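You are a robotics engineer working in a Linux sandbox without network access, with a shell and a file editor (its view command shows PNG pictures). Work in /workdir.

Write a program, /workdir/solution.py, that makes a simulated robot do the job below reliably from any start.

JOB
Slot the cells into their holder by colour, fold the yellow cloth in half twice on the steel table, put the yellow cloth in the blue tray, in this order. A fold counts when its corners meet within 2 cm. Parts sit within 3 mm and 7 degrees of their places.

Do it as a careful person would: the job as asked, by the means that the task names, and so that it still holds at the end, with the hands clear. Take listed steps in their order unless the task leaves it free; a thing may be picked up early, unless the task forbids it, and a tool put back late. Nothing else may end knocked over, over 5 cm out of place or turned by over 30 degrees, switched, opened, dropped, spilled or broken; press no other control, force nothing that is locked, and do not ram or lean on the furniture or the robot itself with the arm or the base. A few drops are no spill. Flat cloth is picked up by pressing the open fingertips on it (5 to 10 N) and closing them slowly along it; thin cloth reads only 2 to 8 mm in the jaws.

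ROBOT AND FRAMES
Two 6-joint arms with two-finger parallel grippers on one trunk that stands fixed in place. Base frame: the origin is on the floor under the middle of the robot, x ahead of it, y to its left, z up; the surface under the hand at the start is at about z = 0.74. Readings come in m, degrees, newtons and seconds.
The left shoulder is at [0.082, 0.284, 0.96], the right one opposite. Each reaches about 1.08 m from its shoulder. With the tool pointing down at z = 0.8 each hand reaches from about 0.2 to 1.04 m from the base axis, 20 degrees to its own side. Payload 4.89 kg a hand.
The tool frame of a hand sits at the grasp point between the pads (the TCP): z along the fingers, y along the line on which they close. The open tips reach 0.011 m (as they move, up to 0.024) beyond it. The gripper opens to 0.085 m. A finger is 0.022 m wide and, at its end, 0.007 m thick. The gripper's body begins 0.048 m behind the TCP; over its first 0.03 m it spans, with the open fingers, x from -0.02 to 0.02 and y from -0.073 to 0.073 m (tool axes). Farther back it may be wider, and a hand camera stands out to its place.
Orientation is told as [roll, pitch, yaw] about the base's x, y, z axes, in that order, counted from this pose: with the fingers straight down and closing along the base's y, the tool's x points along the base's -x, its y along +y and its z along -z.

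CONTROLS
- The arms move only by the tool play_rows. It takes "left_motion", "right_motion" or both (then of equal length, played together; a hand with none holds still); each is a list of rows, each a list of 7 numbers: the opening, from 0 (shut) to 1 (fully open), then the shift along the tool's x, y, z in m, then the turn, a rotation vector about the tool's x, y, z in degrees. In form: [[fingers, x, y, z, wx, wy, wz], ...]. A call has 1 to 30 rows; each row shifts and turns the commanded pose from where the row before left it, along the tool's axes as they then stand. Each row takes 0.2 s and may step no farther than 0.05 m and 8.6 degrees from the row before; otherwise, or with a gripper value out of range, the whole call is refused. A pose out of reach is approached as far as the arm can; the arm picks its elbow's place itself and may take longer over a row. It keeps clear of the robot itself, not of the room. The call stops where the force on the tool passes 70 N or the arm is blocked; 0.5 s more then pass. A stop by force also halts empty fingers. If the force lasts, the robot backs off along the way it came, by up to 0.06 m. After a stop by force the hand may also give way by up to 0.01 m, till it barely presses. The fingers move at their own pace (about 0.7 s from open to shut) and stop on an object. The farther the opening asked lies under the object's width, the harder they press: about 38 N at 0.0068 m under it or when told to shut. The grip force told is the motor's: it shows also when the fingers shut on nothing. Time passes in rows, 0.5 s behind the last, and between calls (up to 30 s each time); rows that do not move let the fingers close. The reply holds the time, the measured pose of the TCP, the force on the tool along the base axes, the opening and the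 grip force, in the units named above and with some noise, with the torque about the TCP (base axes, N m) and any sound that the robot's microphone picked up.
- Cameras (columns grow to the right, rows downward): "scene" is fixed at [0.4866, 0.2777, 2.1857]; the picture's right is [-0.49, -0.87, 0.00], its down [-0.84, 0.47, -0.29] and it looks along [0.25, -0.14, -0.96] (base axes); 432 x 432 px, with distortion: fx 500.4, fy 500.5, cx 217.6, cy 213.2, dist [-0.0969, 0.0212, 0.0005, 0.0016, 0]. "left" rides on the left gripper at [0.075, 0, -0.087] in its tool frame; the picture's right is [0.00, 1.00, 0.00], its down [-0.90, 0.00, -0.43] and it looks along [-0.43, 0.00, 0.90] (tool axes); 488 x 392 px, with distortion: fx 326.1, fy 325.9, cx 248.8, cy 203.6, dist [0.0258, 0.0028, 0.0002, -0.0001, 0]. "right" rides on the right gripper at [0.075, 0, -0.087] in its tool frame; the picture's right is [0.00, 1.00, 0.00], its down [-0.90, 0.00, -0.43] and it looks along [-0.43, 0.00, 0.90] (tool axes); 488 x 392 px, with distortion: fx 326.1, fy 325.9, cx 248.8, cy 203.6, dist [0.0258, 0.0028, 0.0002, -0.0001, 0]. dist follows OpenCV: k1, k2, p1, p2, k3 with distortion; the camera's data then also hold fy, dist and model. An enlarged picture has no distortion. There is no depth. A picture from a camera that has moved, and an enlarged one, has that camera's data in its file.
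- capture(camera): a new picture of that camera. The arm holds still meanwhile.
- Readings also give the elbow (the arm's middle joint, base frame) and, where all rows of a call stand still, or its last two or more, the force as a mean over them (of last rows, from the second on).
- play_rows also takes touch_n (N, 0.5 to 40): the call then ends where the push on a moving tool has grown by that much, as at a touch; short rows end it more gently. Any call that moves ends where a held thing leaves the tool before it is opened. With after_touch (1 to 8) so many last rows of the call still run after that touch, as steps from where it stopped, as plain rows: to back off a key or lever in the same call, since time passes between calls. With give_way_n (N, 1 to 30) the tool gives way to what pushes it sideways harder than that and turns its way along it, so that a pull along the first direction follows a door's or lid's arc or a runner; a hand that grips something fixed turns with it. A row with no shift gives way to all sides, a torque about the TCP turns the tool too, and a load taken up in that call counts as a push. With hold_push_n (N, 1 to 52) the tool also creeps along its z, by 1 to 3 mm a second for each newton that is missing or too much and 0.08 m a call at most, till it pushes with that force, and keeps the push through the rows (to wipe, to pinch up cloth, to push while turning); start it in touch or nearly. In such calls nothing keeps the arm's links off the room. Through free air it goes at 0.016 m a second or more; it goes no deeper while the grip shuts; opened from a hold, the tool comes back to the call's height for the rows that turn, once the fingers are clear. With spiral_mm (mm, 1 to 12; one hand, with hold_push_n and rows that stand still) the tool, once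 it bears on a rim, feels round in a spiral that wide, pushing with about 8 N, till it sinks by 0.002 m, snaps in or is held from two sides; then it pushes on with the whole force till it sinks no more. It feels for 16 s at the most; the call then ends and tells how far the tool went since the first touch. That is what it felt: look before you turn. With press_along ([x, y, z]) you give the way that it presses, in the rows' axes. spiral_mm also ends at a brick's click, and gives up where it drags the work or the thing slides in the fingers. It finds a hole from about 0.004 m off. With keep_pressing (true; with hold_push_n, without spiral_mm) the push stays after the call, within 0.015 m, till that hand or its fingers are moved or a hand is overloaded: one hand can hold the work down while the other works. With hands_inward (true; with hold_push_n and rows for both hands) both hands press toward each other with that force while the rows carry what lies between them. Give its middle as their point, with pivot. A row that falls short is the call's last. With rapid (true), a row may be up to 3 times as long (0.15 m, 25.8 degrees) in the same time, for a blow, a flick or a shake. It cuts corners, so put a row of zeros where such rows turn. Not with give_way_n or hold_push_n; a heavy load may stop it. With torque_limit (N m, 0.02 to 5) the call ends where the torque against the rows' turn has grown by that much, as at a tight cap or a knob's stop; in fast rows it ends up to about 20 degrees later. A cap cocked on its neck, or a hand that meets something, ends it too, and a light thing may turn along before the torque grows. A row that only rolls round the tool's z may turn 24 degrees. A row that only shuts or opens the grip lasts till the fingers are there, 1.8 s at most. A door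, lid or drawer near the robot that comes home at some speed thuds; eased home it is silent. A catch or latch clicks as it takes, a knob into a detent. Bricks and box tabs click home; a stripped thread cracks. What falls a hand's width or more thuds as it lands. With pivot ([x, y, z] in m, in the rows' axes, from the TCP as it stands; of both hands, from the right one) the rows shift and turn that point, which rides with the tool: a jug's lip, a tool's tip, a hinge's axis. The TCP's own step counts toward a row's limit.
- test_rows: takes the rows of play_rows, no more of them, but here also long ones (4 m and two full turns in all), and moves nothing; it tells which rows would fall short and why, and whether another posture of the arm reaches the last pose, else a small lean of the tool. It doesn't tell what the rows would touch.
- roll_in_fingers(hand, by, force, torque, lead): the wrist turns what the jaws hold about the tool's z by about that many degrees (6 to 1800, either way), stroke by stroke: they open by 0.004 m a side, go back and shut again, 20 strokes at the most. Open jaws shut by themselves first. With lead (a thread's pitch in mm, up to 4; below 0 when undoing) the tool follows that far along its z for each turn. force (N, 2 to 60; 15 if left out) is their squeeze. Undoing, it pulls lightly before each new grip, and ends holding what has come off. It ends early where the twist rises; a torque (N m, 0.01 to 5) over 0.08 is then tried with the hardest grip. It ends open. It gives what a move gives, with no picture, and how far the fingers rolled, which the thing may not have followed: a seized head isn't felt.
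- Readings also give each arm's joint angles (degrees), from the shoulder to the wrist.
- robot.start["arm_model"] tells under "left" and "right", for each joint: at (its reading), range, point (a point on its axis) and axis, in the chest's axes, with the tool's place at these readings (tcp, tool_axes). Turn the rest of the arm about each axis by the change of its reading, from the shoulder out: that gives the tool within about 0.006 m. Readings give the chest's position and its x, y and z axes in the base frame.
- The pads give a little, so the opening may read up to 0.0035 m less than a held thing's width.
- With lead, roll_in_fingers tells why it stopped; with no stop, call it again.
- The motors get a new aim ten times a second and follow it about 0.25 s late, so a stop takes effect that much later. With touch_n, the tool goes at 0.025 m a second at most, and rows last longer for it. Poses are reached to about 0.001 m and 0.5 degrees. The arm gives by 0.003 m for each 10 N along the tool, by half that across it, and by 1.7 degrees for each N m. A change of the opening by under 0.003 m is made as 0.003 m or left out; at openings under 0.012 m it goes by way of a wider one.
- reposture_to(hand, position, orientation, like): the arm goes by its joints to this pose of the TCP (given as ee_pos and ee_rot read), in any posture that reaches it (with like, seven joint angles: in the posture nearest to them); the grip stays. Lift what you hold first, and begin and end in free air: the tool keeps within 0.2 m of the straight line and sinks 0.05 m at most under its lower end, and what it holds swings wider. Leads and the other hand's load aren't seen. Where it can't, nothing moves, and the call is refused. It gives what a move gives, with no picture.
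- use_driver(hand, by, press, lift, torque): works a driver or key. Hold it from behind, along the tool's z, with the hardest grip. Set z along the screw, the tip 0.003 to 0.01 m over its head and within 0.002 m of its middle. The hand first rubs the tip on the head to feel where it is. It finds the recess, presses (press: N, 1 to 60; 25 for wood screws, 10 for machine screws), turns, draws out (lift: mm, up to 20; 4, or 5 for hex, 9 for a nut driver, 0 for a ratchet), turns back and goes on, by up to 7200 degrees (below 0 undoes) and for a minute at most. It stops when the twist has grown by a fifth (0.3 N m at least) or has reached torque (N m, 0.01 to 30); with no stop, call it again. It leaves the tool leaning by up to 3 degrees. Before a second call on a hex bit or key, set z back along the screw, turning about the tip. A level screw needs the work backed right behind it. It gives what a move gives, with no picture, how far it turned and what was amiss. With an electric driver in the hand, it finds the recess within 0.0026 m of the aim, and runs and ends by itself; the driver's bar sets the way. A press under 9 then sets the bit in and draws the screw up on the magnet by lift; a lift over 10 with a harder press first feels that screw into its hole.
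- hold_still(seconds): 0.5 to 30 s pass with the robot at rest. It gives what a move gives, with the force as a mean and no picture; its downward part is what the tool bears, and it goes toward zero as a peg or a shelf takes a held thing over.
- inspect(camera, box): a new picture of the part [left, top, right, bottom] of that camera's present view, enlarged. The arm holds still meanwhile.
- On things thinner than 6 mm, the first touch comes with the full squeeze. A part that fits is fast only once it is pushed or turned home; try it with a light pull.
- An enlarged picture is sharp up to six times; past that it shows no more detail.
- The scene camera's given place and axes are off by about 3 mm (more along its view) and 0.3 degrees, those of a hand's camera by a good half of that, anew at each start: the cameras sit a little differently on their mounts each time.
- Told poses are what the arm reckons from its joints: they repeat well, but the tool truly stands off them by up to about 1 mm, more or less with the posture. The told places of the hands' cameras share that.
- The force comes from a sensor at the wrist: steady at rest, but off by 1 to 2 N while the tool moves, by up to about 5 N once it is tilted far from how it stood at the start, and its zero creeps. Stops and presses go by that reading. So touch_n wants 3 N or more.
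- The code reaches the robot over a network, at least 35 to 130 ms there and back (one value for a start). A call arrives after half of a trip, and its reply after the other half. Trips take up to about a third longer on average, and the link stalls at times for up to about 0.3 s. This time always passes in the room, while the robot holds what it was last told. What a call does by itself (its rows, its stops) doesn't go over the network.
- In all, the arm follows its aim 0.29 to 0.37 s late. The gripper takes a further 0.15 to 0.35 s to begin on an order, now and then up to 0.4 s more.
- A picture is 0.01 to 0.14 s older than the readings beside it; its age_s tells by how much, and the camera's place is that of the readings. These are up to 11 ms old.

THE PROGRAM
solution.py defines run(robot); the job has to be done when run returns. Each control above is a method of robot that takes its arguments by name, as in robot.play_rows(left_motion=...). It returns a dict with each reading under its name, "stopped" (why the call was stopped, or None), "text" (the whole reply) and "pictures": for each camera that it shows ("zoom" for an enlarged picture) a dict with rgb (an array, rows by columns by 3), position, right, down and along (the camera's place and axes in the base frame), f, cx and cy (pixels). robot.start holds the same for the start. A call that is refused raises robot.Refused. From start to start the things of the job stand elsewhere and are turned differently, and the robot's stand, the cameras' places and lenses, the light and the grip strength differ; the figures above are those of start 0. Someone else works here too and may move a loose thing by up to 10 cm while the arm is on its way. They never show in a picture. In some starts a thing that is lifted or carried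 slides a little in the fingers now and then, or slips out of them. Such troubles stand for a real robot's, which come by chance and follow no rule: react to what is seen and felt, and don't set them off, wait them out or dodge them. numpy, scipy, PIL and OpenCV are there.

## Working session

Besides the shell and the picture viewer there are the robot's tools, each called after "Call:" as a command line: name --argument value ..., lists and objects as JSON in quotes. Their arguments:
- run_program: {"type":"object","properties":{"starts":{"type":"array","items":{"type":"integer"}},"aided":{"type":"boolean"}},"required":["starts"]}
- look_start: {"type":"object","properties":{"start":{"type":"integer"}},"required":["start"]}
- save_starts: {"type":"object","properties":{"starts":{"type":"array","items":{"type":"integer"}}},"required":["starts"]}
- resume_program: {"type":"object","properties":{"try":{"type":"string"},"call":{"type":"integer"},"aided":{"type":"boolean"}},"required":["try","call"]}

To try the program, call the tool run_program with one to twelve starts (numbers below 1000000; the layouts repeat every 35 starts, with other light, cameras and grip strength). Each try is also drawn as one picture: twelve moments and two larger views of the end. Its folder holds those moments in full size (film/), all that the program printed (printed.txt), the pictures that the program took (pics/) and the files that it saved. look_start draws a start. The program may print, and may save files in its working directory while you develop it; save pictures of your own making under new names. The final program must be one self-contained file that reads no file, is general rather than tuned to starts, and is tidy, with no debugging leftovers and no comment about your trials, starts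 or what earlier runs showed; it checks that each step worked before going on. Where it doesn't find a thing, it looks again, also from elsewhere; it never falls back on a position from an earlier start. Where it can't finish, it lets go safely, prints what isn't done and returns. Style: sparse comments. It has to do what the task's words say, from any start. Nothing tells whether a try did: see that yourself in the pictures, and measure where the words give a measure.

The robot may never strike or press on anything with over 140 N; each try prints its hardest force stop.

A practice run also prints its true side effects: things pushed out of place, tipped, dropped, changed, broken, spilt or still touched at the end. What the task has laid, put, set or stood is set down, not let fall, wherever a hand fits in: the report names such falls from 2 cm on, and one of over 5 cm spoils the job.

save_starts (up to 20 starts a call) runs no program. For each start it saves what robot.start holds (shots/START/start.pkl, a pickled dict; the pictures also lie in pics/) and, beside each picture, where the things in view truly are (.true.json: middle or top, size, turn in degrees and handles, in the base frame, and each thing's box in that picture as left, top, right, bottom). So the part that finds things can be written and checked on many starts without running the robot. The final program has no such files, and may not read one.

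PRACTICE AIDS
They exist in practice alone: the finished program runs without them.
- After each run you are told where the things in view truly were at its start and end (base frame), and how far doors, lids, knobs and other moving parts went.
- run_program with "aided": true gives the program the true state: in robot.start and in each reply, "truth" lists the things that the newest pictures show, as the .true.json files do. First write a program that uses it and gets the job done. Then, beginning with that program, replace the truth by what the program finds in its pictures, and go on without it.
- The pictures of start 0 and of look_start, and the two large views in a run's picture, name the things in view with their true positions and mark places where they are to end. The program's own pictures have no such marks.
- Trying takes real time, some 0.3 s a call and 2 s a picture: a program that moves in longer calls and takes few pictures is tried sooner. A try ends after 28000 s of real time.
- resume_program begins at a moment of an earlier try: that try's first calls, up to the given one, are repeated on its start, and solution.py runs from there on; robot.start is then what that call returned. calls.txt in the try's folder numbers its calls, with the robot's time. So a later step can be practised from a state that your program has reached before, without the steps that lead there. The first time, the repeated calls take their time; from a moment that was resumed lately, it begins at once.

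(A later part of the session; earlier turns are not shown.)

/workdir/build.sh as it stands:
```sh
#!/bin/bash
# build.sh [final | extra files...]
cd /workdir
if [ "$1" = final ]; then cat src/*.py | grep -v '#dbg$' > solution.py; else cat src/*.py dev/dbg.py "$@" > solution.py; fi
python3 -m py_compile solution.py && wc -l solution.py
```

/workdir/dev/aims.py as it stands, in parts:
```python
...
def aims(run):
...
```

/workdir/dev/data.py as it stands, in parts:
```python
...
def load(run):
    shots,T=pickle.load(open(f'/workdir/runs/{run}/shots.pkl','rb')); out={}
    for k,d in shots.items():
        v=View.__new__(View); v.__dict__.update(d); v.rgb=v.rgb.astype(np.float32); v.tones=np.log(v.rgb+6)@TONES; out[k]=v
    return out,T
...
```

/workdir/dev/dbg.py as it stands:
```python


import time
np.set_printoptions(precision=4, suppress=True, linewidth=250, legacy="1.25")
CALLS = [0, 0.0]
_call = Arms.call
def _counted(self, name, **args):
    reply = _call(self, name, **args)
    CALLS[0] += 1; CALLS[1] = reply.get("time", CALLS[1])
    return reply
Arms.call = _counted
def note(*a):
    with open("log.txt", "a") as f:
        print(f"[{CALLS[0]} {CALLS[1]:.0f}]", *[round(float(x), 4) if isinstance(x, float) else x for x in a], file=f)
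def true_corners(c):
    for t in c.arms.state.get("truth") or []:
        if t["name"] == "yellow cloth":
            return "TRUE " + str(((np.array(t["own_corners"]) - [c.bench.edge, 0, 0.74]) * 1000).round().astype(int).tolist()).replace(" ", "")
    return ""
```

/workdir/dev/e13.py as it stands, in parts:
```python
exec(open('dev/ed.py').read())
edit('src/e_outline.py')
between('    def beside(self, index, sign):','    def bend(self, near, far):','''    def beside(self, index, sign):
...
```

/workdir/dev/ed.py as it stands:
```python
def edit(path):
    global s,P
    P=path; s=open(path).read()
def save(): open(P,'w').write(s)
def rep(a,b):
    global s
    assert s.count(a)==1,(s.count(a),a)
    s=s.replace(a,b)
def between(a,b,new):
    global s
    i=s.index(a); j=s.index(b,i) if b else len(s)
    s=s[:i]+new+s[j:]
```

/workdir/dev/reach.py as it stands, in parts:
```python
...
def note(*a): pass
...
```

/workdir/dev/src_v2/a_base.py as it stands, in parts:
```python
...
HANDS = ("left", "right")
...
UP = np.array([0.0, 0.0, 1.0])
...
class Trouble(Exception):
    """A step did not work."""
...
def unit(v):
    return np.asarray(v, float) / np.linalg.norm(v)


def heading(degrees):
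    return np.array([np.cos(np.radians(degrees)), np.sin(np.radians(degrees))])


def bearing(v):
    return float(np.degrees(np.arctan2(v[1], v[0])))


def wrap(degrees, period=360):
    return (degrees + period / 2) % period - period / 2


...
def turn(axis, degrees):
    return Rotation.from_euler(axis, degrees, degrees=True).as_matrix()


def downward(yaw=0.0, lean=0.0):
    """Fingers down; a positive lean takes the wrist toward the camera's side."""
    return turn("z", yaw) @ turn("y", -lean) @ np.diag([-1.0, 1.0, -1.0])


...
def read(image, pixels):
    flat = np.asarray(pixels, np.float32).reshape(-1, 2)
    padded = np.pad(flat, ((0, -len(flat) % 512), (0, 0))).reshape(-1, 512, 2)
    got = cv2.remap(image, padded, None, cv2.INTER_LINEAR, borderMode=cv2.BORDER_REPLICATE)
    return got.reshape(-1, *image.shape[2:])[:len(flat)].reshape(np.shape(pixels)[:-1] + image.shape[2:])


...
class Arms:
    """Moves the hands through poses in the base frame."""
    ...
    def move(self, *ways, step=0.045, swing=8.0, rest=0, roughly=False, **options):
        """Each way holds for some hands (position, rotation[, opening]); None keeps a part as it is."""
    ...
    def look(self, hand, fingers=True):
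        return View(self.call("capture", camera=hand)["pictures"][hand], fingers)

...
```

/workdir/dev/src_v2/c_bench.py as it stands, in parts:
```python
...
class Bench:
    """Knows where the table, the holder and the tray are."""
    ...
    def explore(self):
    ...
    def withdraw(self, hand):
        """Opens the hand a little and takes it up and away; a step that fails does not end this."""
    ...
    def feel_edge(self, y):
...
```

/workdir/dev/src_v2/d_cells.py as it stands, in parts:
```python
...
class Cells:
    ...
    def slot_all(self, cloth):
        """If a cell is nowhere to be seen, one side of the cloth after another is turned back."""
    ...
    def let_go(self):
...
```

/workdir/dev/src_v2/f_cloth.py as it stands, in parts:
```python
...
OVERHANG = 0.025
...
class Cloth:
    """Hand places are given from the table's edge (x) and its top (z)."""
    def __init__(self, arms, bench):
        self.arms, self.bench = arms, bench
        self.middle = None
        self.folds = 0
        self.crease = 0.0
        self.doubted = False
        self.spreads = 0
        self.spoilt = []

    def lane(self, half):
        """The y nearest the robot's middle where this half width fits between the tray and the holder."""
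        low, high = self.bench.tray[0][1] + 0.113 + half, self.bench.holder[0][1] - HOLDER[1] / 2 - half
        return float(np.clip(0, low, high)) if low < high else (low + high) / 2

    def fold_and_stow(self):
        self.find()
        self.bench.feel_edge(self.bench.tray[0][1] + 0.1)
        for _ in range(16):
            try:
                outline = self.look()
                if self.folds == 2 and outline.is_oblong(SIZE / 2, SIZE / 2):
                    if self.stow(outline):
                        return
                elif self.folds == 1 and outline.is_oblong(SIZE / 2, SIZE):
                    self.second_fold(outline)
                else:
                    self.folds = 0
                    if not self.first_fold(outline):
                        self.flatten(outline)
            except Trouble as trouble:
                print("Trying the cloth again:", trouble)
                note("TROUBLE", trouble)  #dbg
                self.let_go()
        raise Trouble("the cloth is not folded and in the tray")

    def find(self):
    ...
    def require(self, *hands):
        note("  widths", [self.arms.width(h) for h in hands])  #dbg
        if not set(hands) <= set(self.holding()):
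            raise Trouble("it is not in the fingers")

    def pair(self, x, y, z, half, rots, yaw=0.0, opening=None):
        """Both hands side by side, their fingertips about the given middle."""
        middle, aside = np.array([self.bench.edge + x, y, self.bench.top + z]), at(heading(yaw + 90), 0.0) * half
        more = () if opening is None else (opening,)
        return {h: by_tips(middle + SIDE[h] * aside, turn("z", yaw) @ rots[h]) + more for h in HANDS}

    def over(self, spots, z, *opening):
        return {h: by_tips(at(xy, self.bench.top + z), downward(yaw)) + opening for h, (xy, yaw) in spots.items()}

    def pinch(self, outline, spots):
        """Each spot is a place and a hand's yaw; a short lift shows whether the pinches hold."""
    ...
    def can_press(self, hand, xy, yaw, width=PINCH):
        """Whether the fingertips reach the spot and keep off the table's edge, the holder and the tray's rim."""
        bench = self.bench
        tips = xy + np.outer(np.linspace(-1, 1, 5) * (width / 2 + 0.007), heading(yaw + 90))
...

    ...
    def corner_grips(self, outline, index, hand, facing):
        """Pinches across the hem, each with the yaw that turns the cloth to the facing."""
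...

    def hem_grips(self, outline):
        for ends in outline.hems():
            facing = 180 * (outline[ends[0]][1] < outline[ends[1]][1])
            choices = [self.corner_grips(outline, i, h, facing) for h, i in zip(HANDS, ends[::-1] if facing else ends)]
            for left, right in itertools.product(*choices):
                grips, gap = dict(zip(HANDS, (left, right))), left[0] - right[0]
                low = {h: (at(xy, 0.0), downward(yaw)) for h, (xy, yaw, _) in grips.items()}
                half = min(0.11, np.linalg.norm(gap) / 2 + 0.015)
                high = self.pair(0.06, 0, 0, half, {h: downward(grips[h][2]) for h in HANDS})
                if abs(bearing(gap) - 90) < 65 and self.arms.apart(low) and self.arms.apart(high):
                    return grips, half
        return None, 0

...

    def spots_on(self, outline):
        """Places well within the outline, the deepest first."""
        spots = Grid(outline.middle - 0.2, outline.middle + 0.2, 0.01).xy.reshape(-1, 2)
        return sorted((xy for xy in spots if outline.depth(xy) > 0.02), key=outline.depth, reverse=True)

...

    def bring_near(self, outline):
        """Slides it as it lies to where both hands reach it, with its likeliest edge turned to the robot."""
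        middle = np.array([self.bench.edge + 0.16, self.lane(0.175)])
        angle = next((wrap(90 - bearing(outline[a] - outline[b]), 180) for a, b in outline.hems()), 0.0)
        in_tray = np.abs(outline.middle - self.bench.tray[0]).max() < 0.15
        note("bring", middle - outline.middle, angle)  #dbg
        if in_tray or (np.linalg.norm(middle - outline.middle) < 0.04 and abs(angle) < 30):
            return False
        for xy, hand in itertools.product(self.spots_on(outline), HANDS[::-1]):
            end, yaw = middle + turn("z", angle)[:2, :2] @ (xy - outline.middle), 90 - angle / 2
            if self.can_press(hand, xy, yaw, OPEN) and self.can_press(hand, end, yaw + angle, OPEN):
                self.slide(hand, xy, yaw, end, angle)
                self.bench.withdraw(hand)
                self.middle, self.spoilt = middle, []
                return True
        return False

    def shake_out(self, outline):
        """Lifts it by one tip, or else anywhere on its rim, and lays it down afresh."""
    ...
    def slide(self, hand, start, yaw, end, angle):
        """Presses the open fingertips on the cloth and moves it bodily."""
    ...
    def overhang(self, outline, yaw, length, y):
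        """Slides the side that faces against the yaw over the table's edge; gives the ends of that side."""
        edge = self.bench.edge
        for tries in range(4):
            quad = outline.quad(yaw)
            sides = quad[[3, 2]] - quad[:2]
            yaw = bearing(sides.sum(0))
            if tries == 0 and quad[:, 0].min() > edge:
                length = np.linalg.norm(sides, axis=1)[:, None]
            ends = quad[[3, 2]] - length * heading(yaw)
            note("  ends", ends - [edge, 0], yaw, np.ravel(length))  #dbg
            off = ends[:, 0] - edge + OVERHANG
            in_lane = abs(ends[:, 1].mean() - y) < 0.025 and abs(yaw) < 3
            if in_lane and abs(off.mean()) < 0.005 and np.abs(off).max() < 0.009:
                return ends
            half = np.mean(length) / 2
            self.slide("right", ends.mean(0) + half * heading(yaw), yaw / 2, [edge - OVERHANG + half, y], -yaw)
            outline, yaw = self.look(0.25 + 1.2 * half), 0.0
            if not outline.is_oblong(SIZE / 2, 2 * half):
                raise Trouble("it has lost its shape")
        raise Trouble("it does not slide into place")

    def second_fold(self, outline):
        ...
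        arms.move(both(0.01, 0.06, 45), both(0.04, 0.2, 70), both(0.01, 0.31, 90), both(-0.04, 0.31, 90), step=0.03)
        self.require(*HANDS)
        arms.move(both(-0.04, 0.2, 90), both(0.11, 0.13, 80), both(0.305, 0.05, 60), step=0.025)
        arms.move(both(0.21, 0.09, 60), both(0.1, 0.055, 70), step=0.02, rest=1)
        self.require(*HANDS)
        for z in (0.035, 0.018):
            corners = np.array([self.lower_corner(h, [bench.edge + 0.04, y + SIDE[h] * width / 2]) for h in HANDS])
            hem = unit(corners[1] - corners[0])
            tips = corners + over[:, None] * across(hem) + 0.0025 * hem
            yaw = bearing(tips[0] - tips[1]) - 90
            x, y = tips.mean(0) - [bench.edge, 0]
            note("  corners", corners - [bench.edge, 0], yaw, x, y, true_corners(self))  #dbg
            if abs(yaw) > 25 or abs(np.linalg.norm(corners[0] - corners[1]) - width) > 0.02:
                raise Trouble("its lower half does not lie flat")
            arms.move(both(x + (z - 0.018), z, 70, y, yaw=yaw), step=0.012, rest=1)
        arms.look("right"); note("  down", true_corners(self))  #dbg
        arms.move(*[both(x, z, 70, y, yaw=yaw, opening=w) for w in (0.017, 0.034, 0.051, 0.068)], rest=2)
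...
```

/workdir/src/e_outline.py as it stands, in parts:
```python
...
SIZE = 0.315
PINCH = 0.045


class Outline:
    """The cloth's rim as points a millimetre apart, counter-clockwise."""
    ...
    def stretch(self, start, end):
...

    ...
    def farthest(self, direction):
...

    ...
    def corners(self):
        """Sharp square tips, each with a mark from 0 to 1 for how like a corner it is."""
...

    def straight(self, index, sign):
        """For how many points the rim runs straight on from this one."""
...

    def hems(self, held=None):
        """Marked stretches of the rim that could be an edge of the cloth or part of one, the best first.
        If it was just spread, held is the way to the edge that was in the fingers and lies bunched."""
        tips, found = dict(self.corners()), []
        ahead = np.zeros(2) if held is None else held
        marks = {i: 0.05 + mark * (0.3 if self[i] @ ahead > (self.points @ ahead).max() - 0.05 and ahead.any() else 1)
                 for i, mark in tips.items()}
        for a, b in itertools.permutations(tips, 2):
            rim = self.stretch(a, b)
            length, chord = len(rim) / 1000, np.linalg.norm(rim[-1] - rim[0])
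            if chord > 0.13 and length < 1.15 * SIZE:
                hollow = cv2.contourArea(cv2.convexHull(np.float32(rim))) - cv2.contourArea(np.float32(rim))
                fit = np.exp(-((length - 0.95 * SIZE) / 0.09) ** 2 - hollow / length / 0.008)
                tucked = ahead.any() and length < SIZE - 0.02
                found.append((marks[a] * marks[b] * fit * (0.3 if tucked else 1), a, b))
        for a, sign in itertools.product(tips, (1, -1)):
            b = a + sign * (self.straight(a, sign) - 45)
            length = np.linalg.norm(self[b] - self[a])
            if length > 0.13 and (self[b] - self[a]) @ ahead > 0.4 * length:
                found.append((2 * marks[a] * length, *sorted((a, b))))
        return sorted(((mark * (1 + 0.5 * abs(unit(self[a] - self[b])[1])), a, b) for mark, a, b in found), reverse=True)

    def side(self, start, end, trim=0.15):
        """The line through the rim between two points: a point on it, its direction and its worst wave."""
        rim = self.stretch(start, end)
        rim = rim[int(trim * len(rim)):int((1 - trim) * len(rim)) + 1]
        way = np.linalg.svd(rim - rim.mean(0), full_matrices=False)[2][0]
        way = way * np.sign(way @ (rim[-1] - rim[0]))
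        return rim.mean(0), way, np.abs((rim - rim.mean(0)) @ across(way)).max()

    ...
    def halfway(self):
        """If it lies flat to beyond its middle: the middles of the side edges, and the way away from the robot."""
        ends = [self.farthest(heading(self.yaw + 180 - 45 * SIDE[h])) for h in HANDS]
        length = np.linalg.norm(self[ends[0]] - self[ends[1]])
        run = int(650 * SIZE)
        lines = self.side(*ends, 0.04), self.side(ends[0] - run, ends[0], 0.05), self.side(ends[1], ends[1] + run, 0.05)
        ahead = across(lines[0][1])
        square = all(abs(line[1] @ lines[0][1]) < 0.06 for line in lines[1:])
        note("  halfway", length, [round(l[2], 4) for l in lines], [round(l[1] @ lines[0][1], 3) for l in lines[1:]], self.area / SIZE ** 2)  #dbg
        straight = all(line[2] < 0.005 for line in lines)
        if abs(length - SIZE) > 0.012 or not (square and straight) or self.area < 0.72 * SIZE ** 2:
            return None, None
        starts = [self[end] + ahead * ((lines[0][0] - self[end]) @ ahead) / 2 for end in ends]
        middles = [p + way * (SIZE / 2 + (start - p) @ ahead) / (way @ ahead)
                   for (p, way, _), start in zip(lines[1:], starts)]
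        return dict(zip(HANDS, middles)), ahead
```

View /workdir/view/a.png

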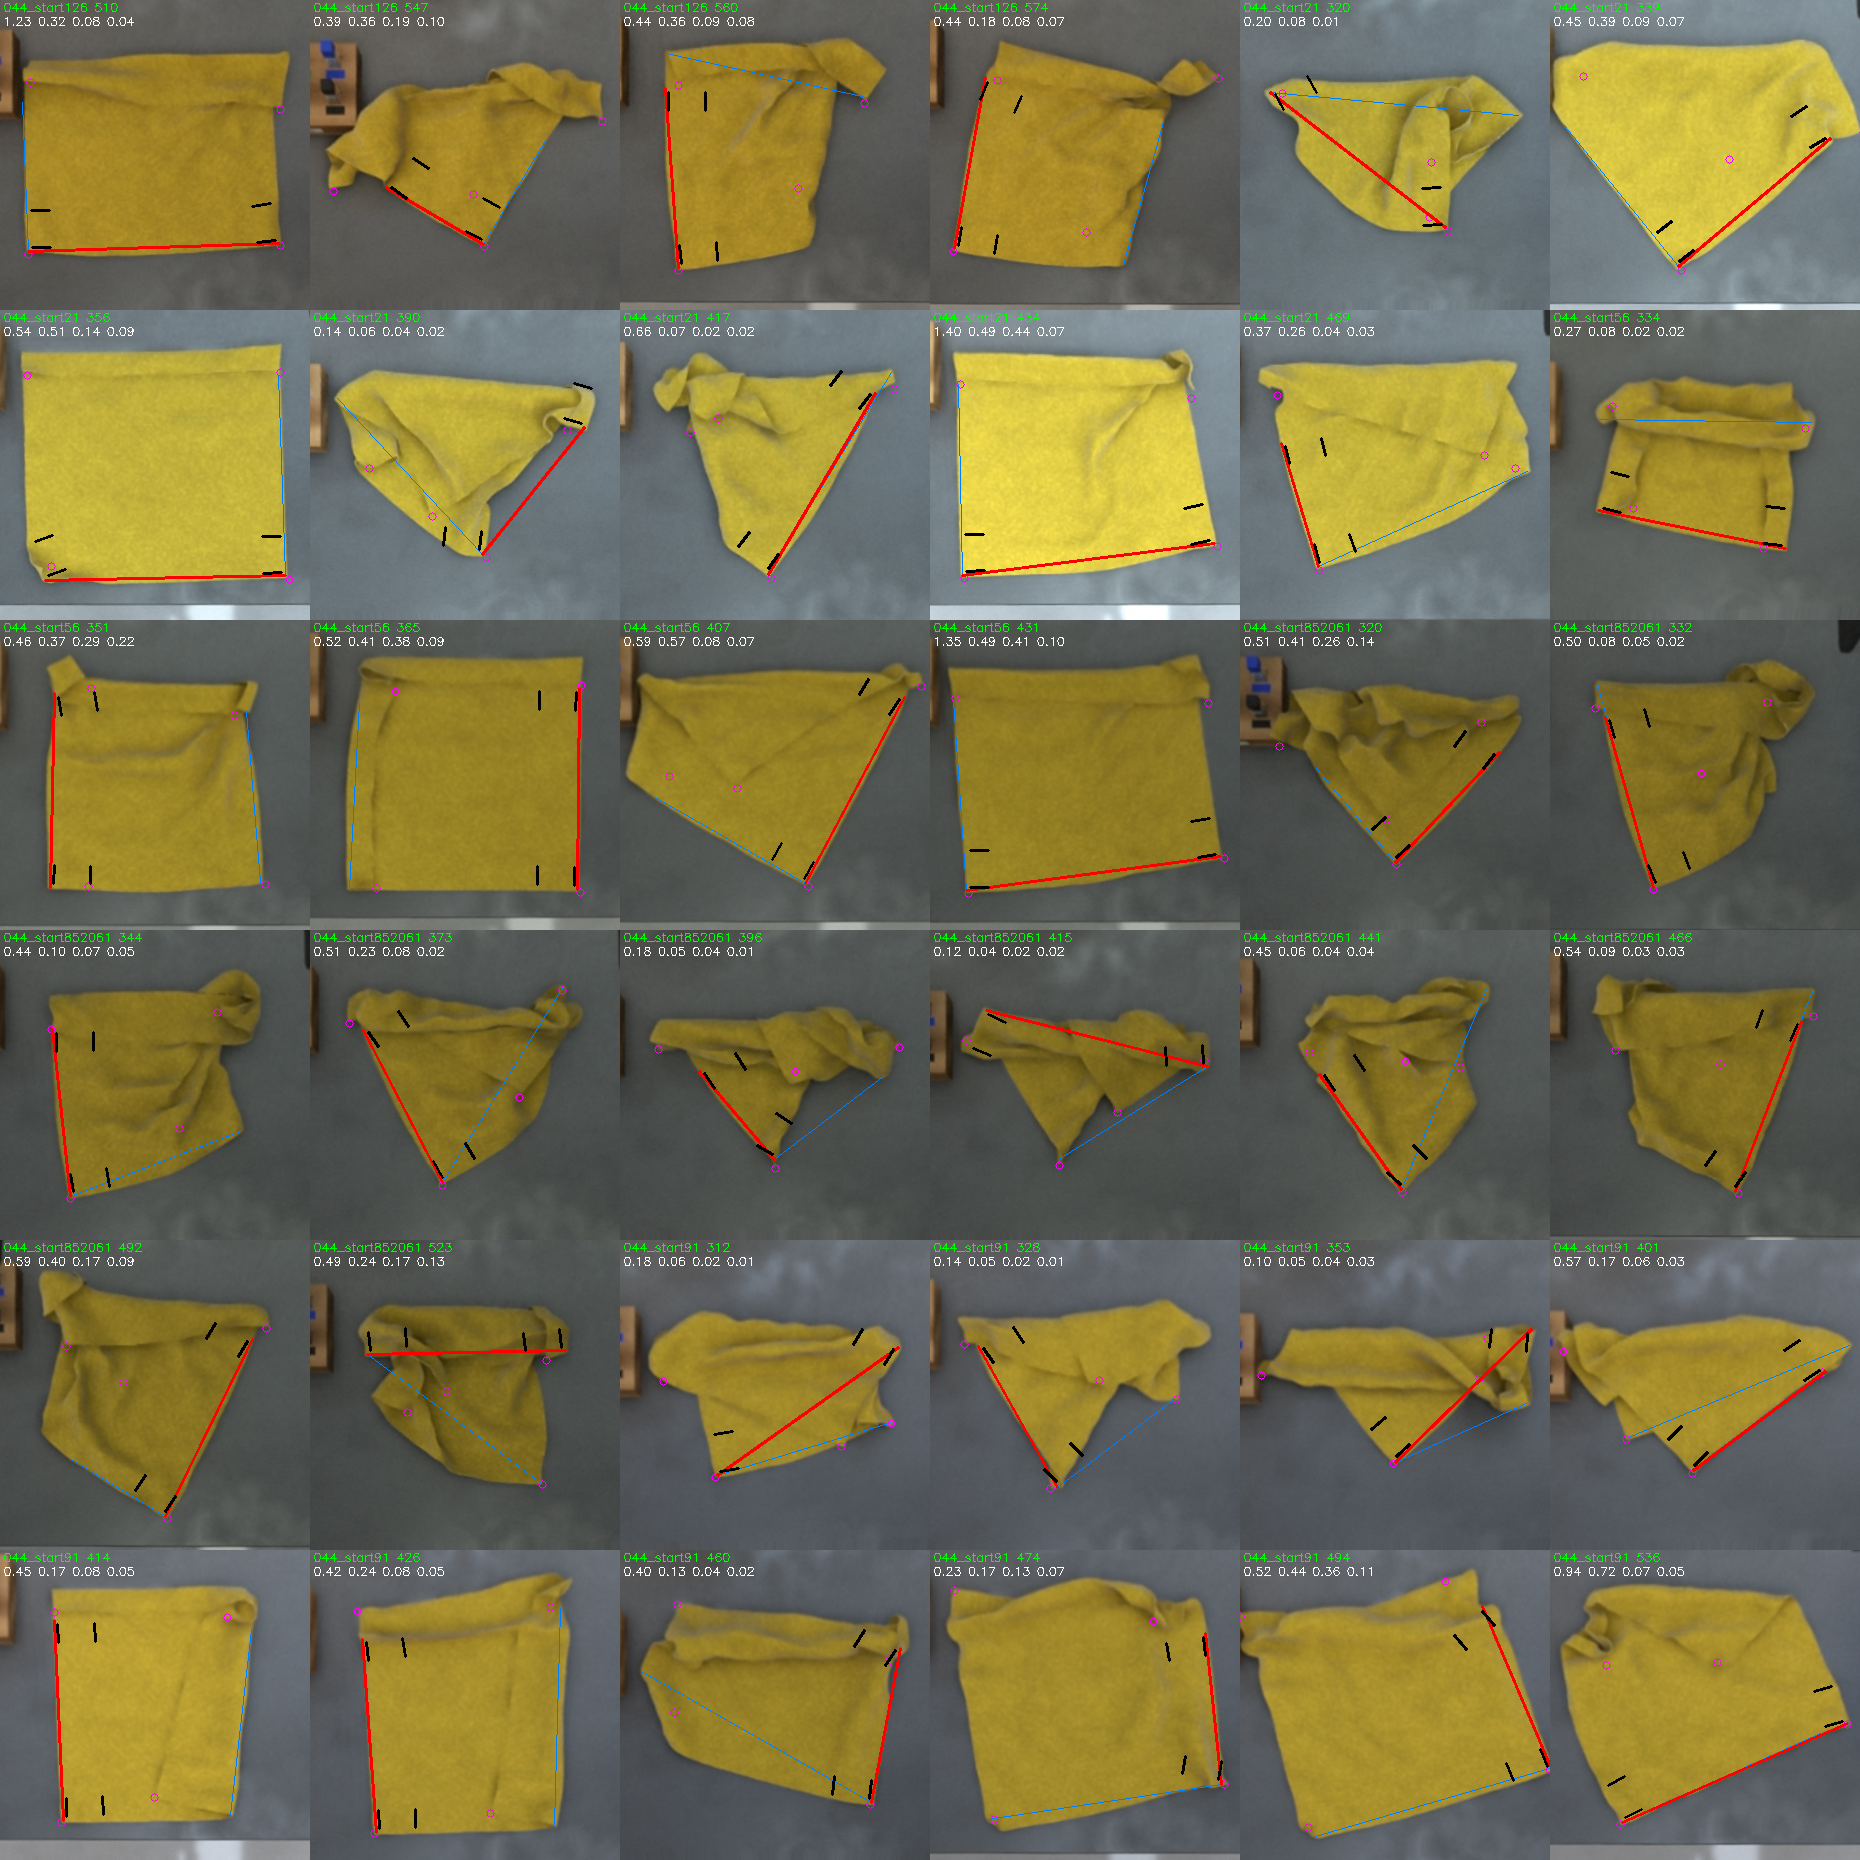

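```bash
cd /workdir && cat > dev/e14.py <<'EOF'
exec(open('dev/ed.py').read())
edit('src/e_outline.py')
between('    def hems(self, held=None):','    def side(self, start, end','''    def hems(self, held=None):
        """Marked stretches of the rim that could be an edge of the cloth or part of one, the best first.
        If it has just been spread, held is the way to the edge that was in the fingers and lies bunched."""
        spread, found = held is not None, []
        marks = {i: 0.05 + mark * (0.3 if spread and (self[self.farthest(held)] - self[i]) @ held < 0.075 else 1)
                 for i, mark in self.corners()}
        for a, b in itertools.permutations(marks, 2):
            rim = self.stretch(a, b)
            length, chord = len(rim) / 1000, np.linalg.norm(rim[-1] - rim[0])
            if chord > 0.13 and length < 1.15 * SIZE:
                hollow = cv2.contourArea(cv2.convexHull(np.float32(rim))) - cv2.contourArea(np.float32(rim))
                fit = np.exp(-((length - 0.95 * SIZE) / 0.09) ** 2 - hollow / length / 0.008)
                tucked = spread and length < SIZE - 0.02
                found.append((marks[a] * marks[b] * fit * (0.3 if tucked else 1), a, b))
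        for a, sign in itertools.product(marks, (1, -1) if spread else ()):
            b = a + sign * (self.straight(a, sign) - 45)
            length = np.linalg.norm(self[b] - self[a])
            if length > 0.13 and (self[b] - self[a]) @ held > 0.4 * length:
                found.append((2 * marks[a] * length, *sorted((a, b))))
        found = [(mark * (1 + 0.5 * abs(unit(self[a] - self[b])[1])), a, b) for mark, a, b in found]
        return sorted(found, reverse=True)

''')
rep('''        middles = [p + way * (SIZE / 2 + (start - p) @ ahead) / (way @ ahead)''','''        middles = [p + way * ((SIZE - CREASE) / 2 + (start - p) @ ahead) / (way @ ahead)''')
rep('''PINCH = 0.045
''','''CREASE = 0.004
PINCH = 0.045
''')
save()
edit('src/f_cloth.py')
s=s.replace('self.crease','self.far_side')
rep('range(16)','range(32)')
rep('0.0025 * hem','0.001 * hem')
between('    def hem_grips(self, outline):','    def spots_on(self, outline):','''    def hem_grips(self, outline, hems):
        for (_, *ends), facing in itertools.product(hems, (0, 180)):
            choices = [self.corner_grips(outline, i, h, facing) for h, i in zip(HANDS, ends[::-1] if facing else ends)]
            for left, right in itertools.product(*choices):
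                grips, gap = dict(zip(HANDS, (left, right))), left[0] - right[0]
                half, slant = min(0.11, np.linalg.norm(gap) / 2 + 0.015), wrap(bearing(gap) - 90)
                level = {h: downward(grips[h][2]) for h in HANDS}
                poses = [self.over({h: grips[h][:2] for h in HANDS}, 0.0)]
                poses += [self.pair(0.06, 0, 0, half, level, yaw) for yaw in (slant / 2, 0)]
                if abs(slant) < 95 and all(map(self.arms.apart, poses)):
                    return grips, half
        return None

    def flatten(self, outline):
        hems = outline.hems(heading(self.far_side) if self.spreads else None)
        choice = self.hem_grips(outline, [hem for hem in hems if hem[0] > 0.4 * hems[0][0]])
        note("spread", choice and choice[0], self.spreads, [round(h[0], 2) for h in hems[:4]], round(outline.area / SIZE ** 2, 2))  #dbg
        if not choice and self.bring_near(outline, hems):
            return
        choice = choice or self.hem_grips(outline, hems)
        if choice and self.spreads < 6:
            self.spread(outline, *choice)
        else:
            self.shake_out(outline)

    def spread(self, outline, grips, half):
        """Takes the two ends of an edge, pulls it taut and draws the cloth over the table's edge."""
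        arms, bench, y = self.arms, self.bench, self.lane(0.175)
        self.pinch(outline, {h: grip[:2] for h, grip in grips.items()})
        level = {h: downward(grip[2]) for h, grip in grips.items()}
        leaning = {h: turn("y", -20) @ rot for h, rot in level.items()}
        left, right = grips["left"][0], grips["right"][0]
        half, midway = self.stretch(half), (left + right) / 4 + [0.03 - bench.edge / 2, y / 2]
        ways = [self.pair(*midway, 0.2, half, level, wrap(bearing(left - right) - 90) / 2),
                self.pair(0.06, y, 0.335, half, level)]
        if not all(map(arms.apart, ways)):
            raise Trouble("the two pinches are too close together")
        arms.move(*ways, step=0.035, roughly=True)
        self.require(*HANDS)
        self.spreads, self.spoilt, self.far_side = self.spreads + 1, [], 0.0
        half = self.stretch(SIZE / 2 - 0.005)
        arms.move(self.pair(-0.05, y, 0.34, half, level), self.pair(-0.05, y, 0.18, half, level),
                  {**self.pair(0.13, y, 0.085, half, leaning), "step": 0.03},
                  {**self.pair(0.28, y, 0.018, half, leaning), "step": 0.03}, roughly=True)
        self.require(*HANDS)
        arms.move({**{h: (None, None, 0.04) for h in HANDS}, "rows": 3}, self.pair(0.28, y, 0.12, half, leaning),
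                  self.pair(0.15, y, 0.25, 0.2, level), roughly=True)
        self.middle = np.array([bench.edge + 0.16, y])

''')
rep('def bring_near(self, outline):','def bring_near(self, outline, hems):')
rep('for a, b in outline.hems()), 0.0)','for _, a, b in hems), 0.0)')
rep('''            self.slide("right", ends.mean(0) + half * heading(yaw), yaw / 2, [edge - OVERHANG + half, y], -yaw)
''','''            slack = np.clip(yaw, -tries, tries)
            self.slide("right", ends.mean(0) + half * heading(yaw), yaw / 2, [edge - OVERHANG + half, y], -yaw - slack)
''')
save()
EOF
python3 dev/e14.py; cat > dev/feas.py <<'EOF'
exec(open('dev/aims.py').read())
import sys
S=pickle.load(open('dev/states.pkl','rb'))
for s in S:
    if s['last'] not in sys.argv[1:]: continue
    b=Bench(A); b.edge=s['edge']; b.tray=s['tray']; b.holder=s['holder']; c=Cloth(A,b)
    o=Outline(s['pts']); H=o.hems(heading(0) if s['last']=='spread' else None)
    r=[k for k,h in enumerate(H) if c.hem_grips(o,[h])]
    txt=''
    if r:
        g,half=c.hem_grips(o,[H[r[0]]]); gap=g['left'][0]-g['right'][0]
        d=[np.linalg.norm(s['true'][:,:2]-o[i],axis=1) for i in H[r[0]][1:]]
        txt=f"slant {wrap(bearing(gap)-90):.0f} gap {np.linalg.norm(gap):.3f} fin {g['left'][2]},{g['right'][2]} corners {[(int(x.argmin()),int(1000*x.min())) for x in d]}"
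    print(s['run'],s['call'],[round(float(h[0]),2) for h in H[:3]],r[:2],txt, '' if r and H[r[0]][0]>0.4*H[0][0] else 'BRING')
EOF
python3 dev/feas.py start; echo; python3 dev/feas.py spread | tail -40
```

```text
022_start1 30 [0.45, 0.12, 0.1] [0, 2] slant 49 gap 0.159 fin -90,90 corners [(3, 3), (2, 4)] 
022_start11 30 [0.87, 0.13, 0.13] [0, 1] slant 44 gap 0.182 fin -90,90 corners [(3, 2), (2, 1)] 
022_start19 30 [0.76, 0.43, 0.19] [0, 2] slant 59 gap 0.160 fin -90,-90 corners [(3, 9), (2, 5)] 
022_start6 30 [1.44, 0.34, 0.21] [0, 5] slant 28 gap 0.161 fin -90,90 corners [(3, 2), (2, 3)] 
023_start1 30 [0.4, 0.12, 0.11] [0, 2] slant 49 gap 0.159 fin -90,90 corners [(3, 3), (2, 4)] 
023_start16 30 [1.34, 0.68, 0.16] [0, 3] slant 20 gap 0.168 fin -90,90 corners [(3, 2), (2, 2)] 
023_start22 30 [1.1, 0.11, 0.1] [0, 1] slant 51 gap 0.173 fin -90,-90 corners [(3, 4), (2, 2)] 
023_start6 30 [1.39, 0.32, 0.21] [0, 5] slant 28 gap 0.161 fin -90,90 corners [(3, 3), (2, 4)] 
036_start0 192 [1.05, 0.36, 0.13] [0, 7] slant 21 gap 0.172 fin -90,90 corners [(3, 5), (2, 1)] 
036_start10 189 [1.08, 0.47, 0.37] [0, 1] slant 25 gap 0.182 fin -90,90 corners [(3, 2), (2, 8)] 
036_start11 194 [0.89, 0.12, 0.11] [0, 1] slant 44 gap 0.182 fin -90,90 corners [(3, 2), (2, 2)] 
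036_start18 199 [1.1, 0.22, 0.12] [0, 1] slant 39 gap 0.176 fin -90,-90 corners [(3, 3), (2, 6)] 
036_start2 212 [1.21, 0.26, 0.14] [0] slant 42 gap 0.172 fin -90,-90 corners [(3, 2), (2, 7)] 
036_start21 257 [0.38, 0.38, 0.23] [1, 2] slant 17 gap 0.160 fin -90,90 corners [(3, 9), (2, 6)] 
036_start25 188 [0.45, 0.35, 0.1] [0, 1] slant 12 gap 0.156 fin -90,90 corners [(3, 3), (2, 5)] 
036_start32 202 [1.26, 0.45, 0.21] [0, 1] slant 36 gap 0.178 fin -90,90 corners [(3, 4), (2, 14)] 
036_start33 207 [0.39, 0.11, 0.06] [0, 1] slant 56 gap 0.166 fin -90,90 corners [(3, 4), (2, 10)] 
036_start4 223 [1.07, 0.23, 0.05] [0] slant 34 gap 0.177 fin -90,90 corners [(3, 1), (2, 6)] 
036_start6 206 [1.43, 0.3, 0.19] [0, 5] slant 28 gap 0.161 fin -90,90 corners [(3, 2), (2, 3)] 
036_start9 202 [1.06, 0.4, 0.29] [0, 1] slant 20 gap 0.176 fin -90,90 corners [(3, 3), (2, 1)] 
038_start0 194 [1.07, 0.33, 0.15] [0, 6] slant 21 gap 0.171 fin -90,90 corners [(3, 5), (2, 1)] 
038_start19 202 [1.07, 0.34, 0.2] [0, 2] slant 60 gap 0.166 fin -90,-90 corners [(3, 4), (2, 5)] 
038_start2 213 [1.22, 0.26, 0.14] [0] slant 42 gap 0.171 fin -90,-90 corners [(3, 1), (2, 6)] 
038_start20 203 [1.28, 0.14, 0.11] [0, 1] slant 55 gap 0.173 fin -90,-90 corners [(3, 0), (2, 4)] 
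038_start24 190 [1.03, 0.09, 0.09] [0] slant 54 gap 0.168 fin -90,-90 corners [(3, 3), (2, 6)] 
038_start26 200 [1.0, 0.3, 0.17] [0, 3] slant 4 gap 0.162 fin -90,90 corners [(3, 2), (2, 3)] 
038_start3 217 [1.03, 0.13, 0.09] [0, 2] slant 40 gap 0.168 fin -90,-90 corners [(3, 0), (2, 6)] 
038_start34 210 [1.21, 0.14, 0.09] [0, 1] slant 24 gap 0.167 fin -90,90 corners [(3, 1), (2, 5)] 
038_start4 223 [0.95, 0.2, 0.05] [0] slant 34 gap 0.178 fin -90,90 corners [(3, 1), (2, 5)] 
038_start5 199 [1.15, 0.18, 0.09] [0, 1] slant 50 gap 0.175 fin -90,-90 corners [(3, 3), (2, 2)] 
038_start6 214 [1.4, 0.2, 0.19] [0, 6] slant 28 gap 0.160 fin -90,90 corners [(3, 2), (2, 3)] 
042_start1 208 [0.42, 0.11, 0.11] [0, 1] slant 49 gap 0.159 fin -90,90 corners [(3, 3), (2, 4)] 
042_start12 194 [1.25, 0.3, 0.2] [0, 1] slant 14 gap 0.183 fin -90,90 corners [(3, 2), (2, 2)] 
042_start19 191 [1.08, 0.19, 0.14] [0, 1] slant 60 gap 0.166 fin -90,-90 corners [(3, 4), (2, 5)] 
042_start28 199 [1.28, 0.27, 0.09] [0, 1] slant 32 gap 0.160 fin -90,90 corners [(3, 5), (2, 1)] 
042_start29 202 [1.16, 0.59, 0.24] [0, 1] slant 19 gap 0.165 fin -90,90 corners [(3, 2), (2, 2)] 
042_start30 216 [1.22, 0.4, 0.08] [0, 1] slant 37 gap 0.175 fin -90,90 corners [(3, 8), (2, 4)] 
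042_start31 190 [1.22, 0.14, 0.11] [0, 1] slant 23 gap 0.167 fin -90,90 corners [(3, 1), (2, 5)] 
042_start4 224 [0.98, 0.18, 0.05] [0] slant 34 gap 0.178 fin -90,90 corners [(3, 2), (2, 6)] 
042_start50 197 [0.97, 0.12, 0.09] [0, 1] slant 40 gap 0.157 fin -90,90 corners [(3, 3), (2, 1)] 
042_start51 185 [1.34, 0.31, 0.13] [0, 1] slant 20 gap 0.167 fin -90,90 corners [(3, 2), (2, 3)] 
042_start7 212 [1.2, 0.31, 0.23] [0, 1] slant 18 gap 0.169 fin -90,90 corners [(3, 3), (2, 1)] 
042_start8 199 [1.35, 0.31, 0.18] [0, 1] slant 7 gap 0.172 fin -90,90 corners [(3, 0), (2, 3)] 

044_start126 421 [0.05, 0.02, 0.01] [0, 1] slant 4 gap 0.260 fin -90,90 corners [(2, 10), (1, 32)] 
044_start126 439 [0.2, 0.03, 0.02] [0, 1] slant 52 gap 0.125 fin -90,90 corners [(0, 3), (3, 95)] 
044_start126 475 [0.72, 0.38, 0.27] [0, 1] slant 48 gap 0.231 fin -90,90 corners [(1, 3), (2, 33)] 
044_start126 492 [0.42, 0.05, 0.04] [0, 1] slant -81 gap 0.180 fin -90,90 corners [(1, 19), (0, 3)] 
044_start126 510 [1.23, 0.32, 0.08] [0, 2] slant 2 gap 0.273 fin -90,90 corners [(0, 4), (3, 3)] 
044_start126 547 [0.39, 0.36, 0.1] [3, 5] slant 48 gap 0.211 fin -90,90 corners [(3, 3), (2, 8)] BRING
044_start126 560 [0.44, 0.12, 0.09] [0, 1] slant -86 gap 0.187 fin -90,90 corners [(3, 16), (0, 2)] 
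044_start126 574 [0.44, 0.18, 0.08] [0, 3] slant 81 gap 0.177 fin -90,90 corners [(3, 15), (0, 2)] 
044_start21 320 [0.2, 0.08, 0.01] [0, 1] slant -40 gap 0.217 fin -90,90 corners [(3, 15), (2, 5)] 
044_start21 339 [0.45, 0.39, 0.09] [0, 1] slant 41 gap 0.215 fin -90,90 corners [(2, 5), (1, 40)] 
044_start21 356 [0.54, 0.51, 0.14] [0, 1] slant 0 gap 0.271 fin -90,90 corners [(3, 17), (0, 6)] 
044_start21 390 [0.06, 0.05, 0.04] [0, 1] slant -51 gap 0.212 fin -90,90 corners [(3, 94), (2, 6)] 
044_start21 417 [0.66, 0.07, 0.02] [0, 1] slant 60 gap 0.226 fin -90,90 corners [(1, 6), (2, 23)] 
044_start21 434 [1.4, 0.49, 0.44] [0, 1] slant 7 gap 0.275 fin -90,90 corners [(0, 4), (3, 5)] 
044_start21 469 [0.37, 0.26, 0.04] [1, 2] slant 26 gap 0.253 fin -90,90 corners [(0, 4), (3, 15)] 
044_start56 334 [0.27, 0.03, 0.02] [0, 1] slant -12 gap 0.198 fin -90,90 corners [(1, 42), (2, 26)] 
044_start56 351 [0.46, 0.37, 0.29] [0, 2] slant -92 gap 0.209 fin -90,90 corners [(1, 45), (0, 47)] 
044_start56 365 [0.52, 0.41, 0.38] [0, 1] slant 89 gap 0.215 fin -90,90 corners [(2, 5), (3, 4)] 
044_start56 407 [0.59, 0.57, 0.08] [0, 1] slant 62 gap 0.227 fin -90,90 corners [(3, 5), (2, 24)] 
044_start56 431 [1.35, 0.49, 0.41] [0, 2] slant 8 gap 0.277 fin -90,90 corners [(0, 4), (1, 5)] 
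044_start852061 320 [0.51, 0.41, 0.11] [0, 1] slant 46 gap 0.148 fin -90,90 corners [(1, 3), (2, 42)] 
044_start852061 332 [0.5, 0.08, 0.05] [0, 1] slant -75 gap 0.183 fin -90,90 corners [(1, 15), (0, 3)] 
044_start852061 344 [0.44, 0.1, 0.07] [1, 2] slant 22 gap 0.186 fin -90,90 corners [(0, 2), (3, 75)] BRING
044_start852061 373 [0.51, 0.23, 0.08] [0, 1] slant -63 gap 0.180 fin -90,90 corners [(0, 19), (1, 3)] 
044_start852061 396 [0.18, 0.05, 0.04] [1, 2] slant 36 gap 0.177 fin -90,90 corners [(0, 10), (2, 40)] BRING
044_start852061 415 [0.04, 0.02, 0.02] [0, 1] slant -6 gap 0.240 fin -90,90 corners [(2, 7), (1, 44)] 
044_start852061 441 [0.45, 0.06, 0.04] [0, 1] slant -56 gap 0.136 fin -90,90 corners [(0, 29), (1, 3)] 
044_start852061 466 [0.54, 0.09, 0.03] [0, 1] slant 70 gap 0.187 fin -90,90 corners [(2, 3), (1, 15)] 
044_start852061 492 [0.59, 0.4, 0.06] [0, 1] slant 65 gap 0.207 fin -90,90 corners [(2, 3), (1, 22)] 
044_start852061 523 [0.17, 0.08, 0.06] [0, 1] slant -28 gap 0.181 fin -90,90 corners [(3, 45), (0, 3)] 
044_start91 312 [0.18, 0.06, 0.01] [0, 1] slant 35 gap 0.221 fin -90,90 corners [(1, 3), (2, 93)] 
044_start91 328 [0.14, 0.05, 0.02] [0, 1] slant -63 gap 0.162 fin -90,90 corners [(1, 16), (0, 8)] 
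044_start91 353 [0.1, 0.05, 0.04] [0, 1] slant 39 gap 0.187 fin -90,90 corners [(1, 3), (2, 55)] 
044_start91 401 [0.57, 0.17, 0.06] [0, 1] slant 37 gap 0.175 fin -90,90 corners [(0, 4), (1, 3)] 
044_start91 414 [0.45, 0.17, 0.08] [0, 1] slant -87 gap 0.213 fin -90,90 corners [(0, 10), (3, 3)] 
044_start91 426 [0.42, 0.24, 0.08] [0, 1] slant -86 gap 0.208 fin -90,90 corners [(0, 34), (3, 3)] 
044_start91 460 [0.4, 0.13, 0.04] [1, 2] slant -31 gap 0.279 fin -90,90 corners [(3, 65), (0, 2)] BRING
044_start91 474 [0.23, 0.17, 0.13] [1, 2] slant 11 gap 0.258 fin -90,90 corners [(3, 8), (0, 3)] 
044_start91 494 [0.52, 0.44, 0.36] [1, 2] slant 15 gap 0.274 fin -90,90 corners [(3, 14), (0, 2)] 
044_start91 536 [0.94, 0.72, 0.07] [0, 1] slant 24 gap 0.273 fin -90,90 corners [(1, 4), (0, 1)] 
```

```bash
cd /workdir && cat > dev/ball.py <<'EOF'


def crumple(cloth, rng):
    arms, bench = cloth.arms, cloth.bench
    outline = cloth.look()
    spots = [p for p in cloth.spots_on(outline) if cloth.can_press("right", p, 0.0)]
    xy = spots[rng.integers(len(spots))]
    cloth.doubted = True
    cloth.pinch(outline, {"right": (xy, 0.0)})
    end = np.array([bench.edge + rng.uniform(0.13, 0.2), cloth.lane(0.175) + rng.uniform(-0.03, 0.03)])
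    off = rng.uniform(-0.04, 0.04, 2)
    yaw = rng.uniform(-90, 90)
    arms.move(cloth.over({"right": (end, yaw)}, 0.33), cloth.over({"right": (end + off, yaw)}, 0.15), cloth.over({"right": (end, yaw / 2)}, 0.05), step=0.03, roughly=True)
    bench.withdraw("right")
    cloth.middle, cloth.spreads, cloth.spoilt = end, 0, []


def run(robot):
    arms = Arms(robot)
    bench = Bench(arms)
    cloth = Cloth(arms, bench)
    bench.explore()
    try:
        Cells(arms, bench).slot_all(cloth)
    except Trouble as t:
        print("GAVE UP", t)
    note("CELLS DONE")
    rng = np.random.default_rng(int(bench.holder[0][0] * 1e6))
    cloth.find()
    edge = bench.edge
    bench.feel_edge(bench.tray[0][1] + 0.1)
    for cycle in range(2):
        try:
            crumple(cloth, rng)
        except Trouble as t:
            note("TROUBLE crumple", t); cloth.let_go()
        for rounds in range(14):
            try:
                outline = cloth.look()
                if outline.halfway()[0]:
                    break
                cloth.flatten(outline)
            except Trouble as t:
                note("TROUBLE", t); cloth.let_go()
        print("rounds", rounds)
        note("FLAT", rounds)
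    bench.edge = edge
    try:
        cloth.fold_and_stow()
    except Trouble as t:
        print("GAVE UP", t)
    arms.look("right")
    note("END", true_corners(cloth))
    for hand in HANDS:
        bench.withdraw(hand)
EOF
./build.sh dev/ball.py
```

```text
1620 solution.py
```

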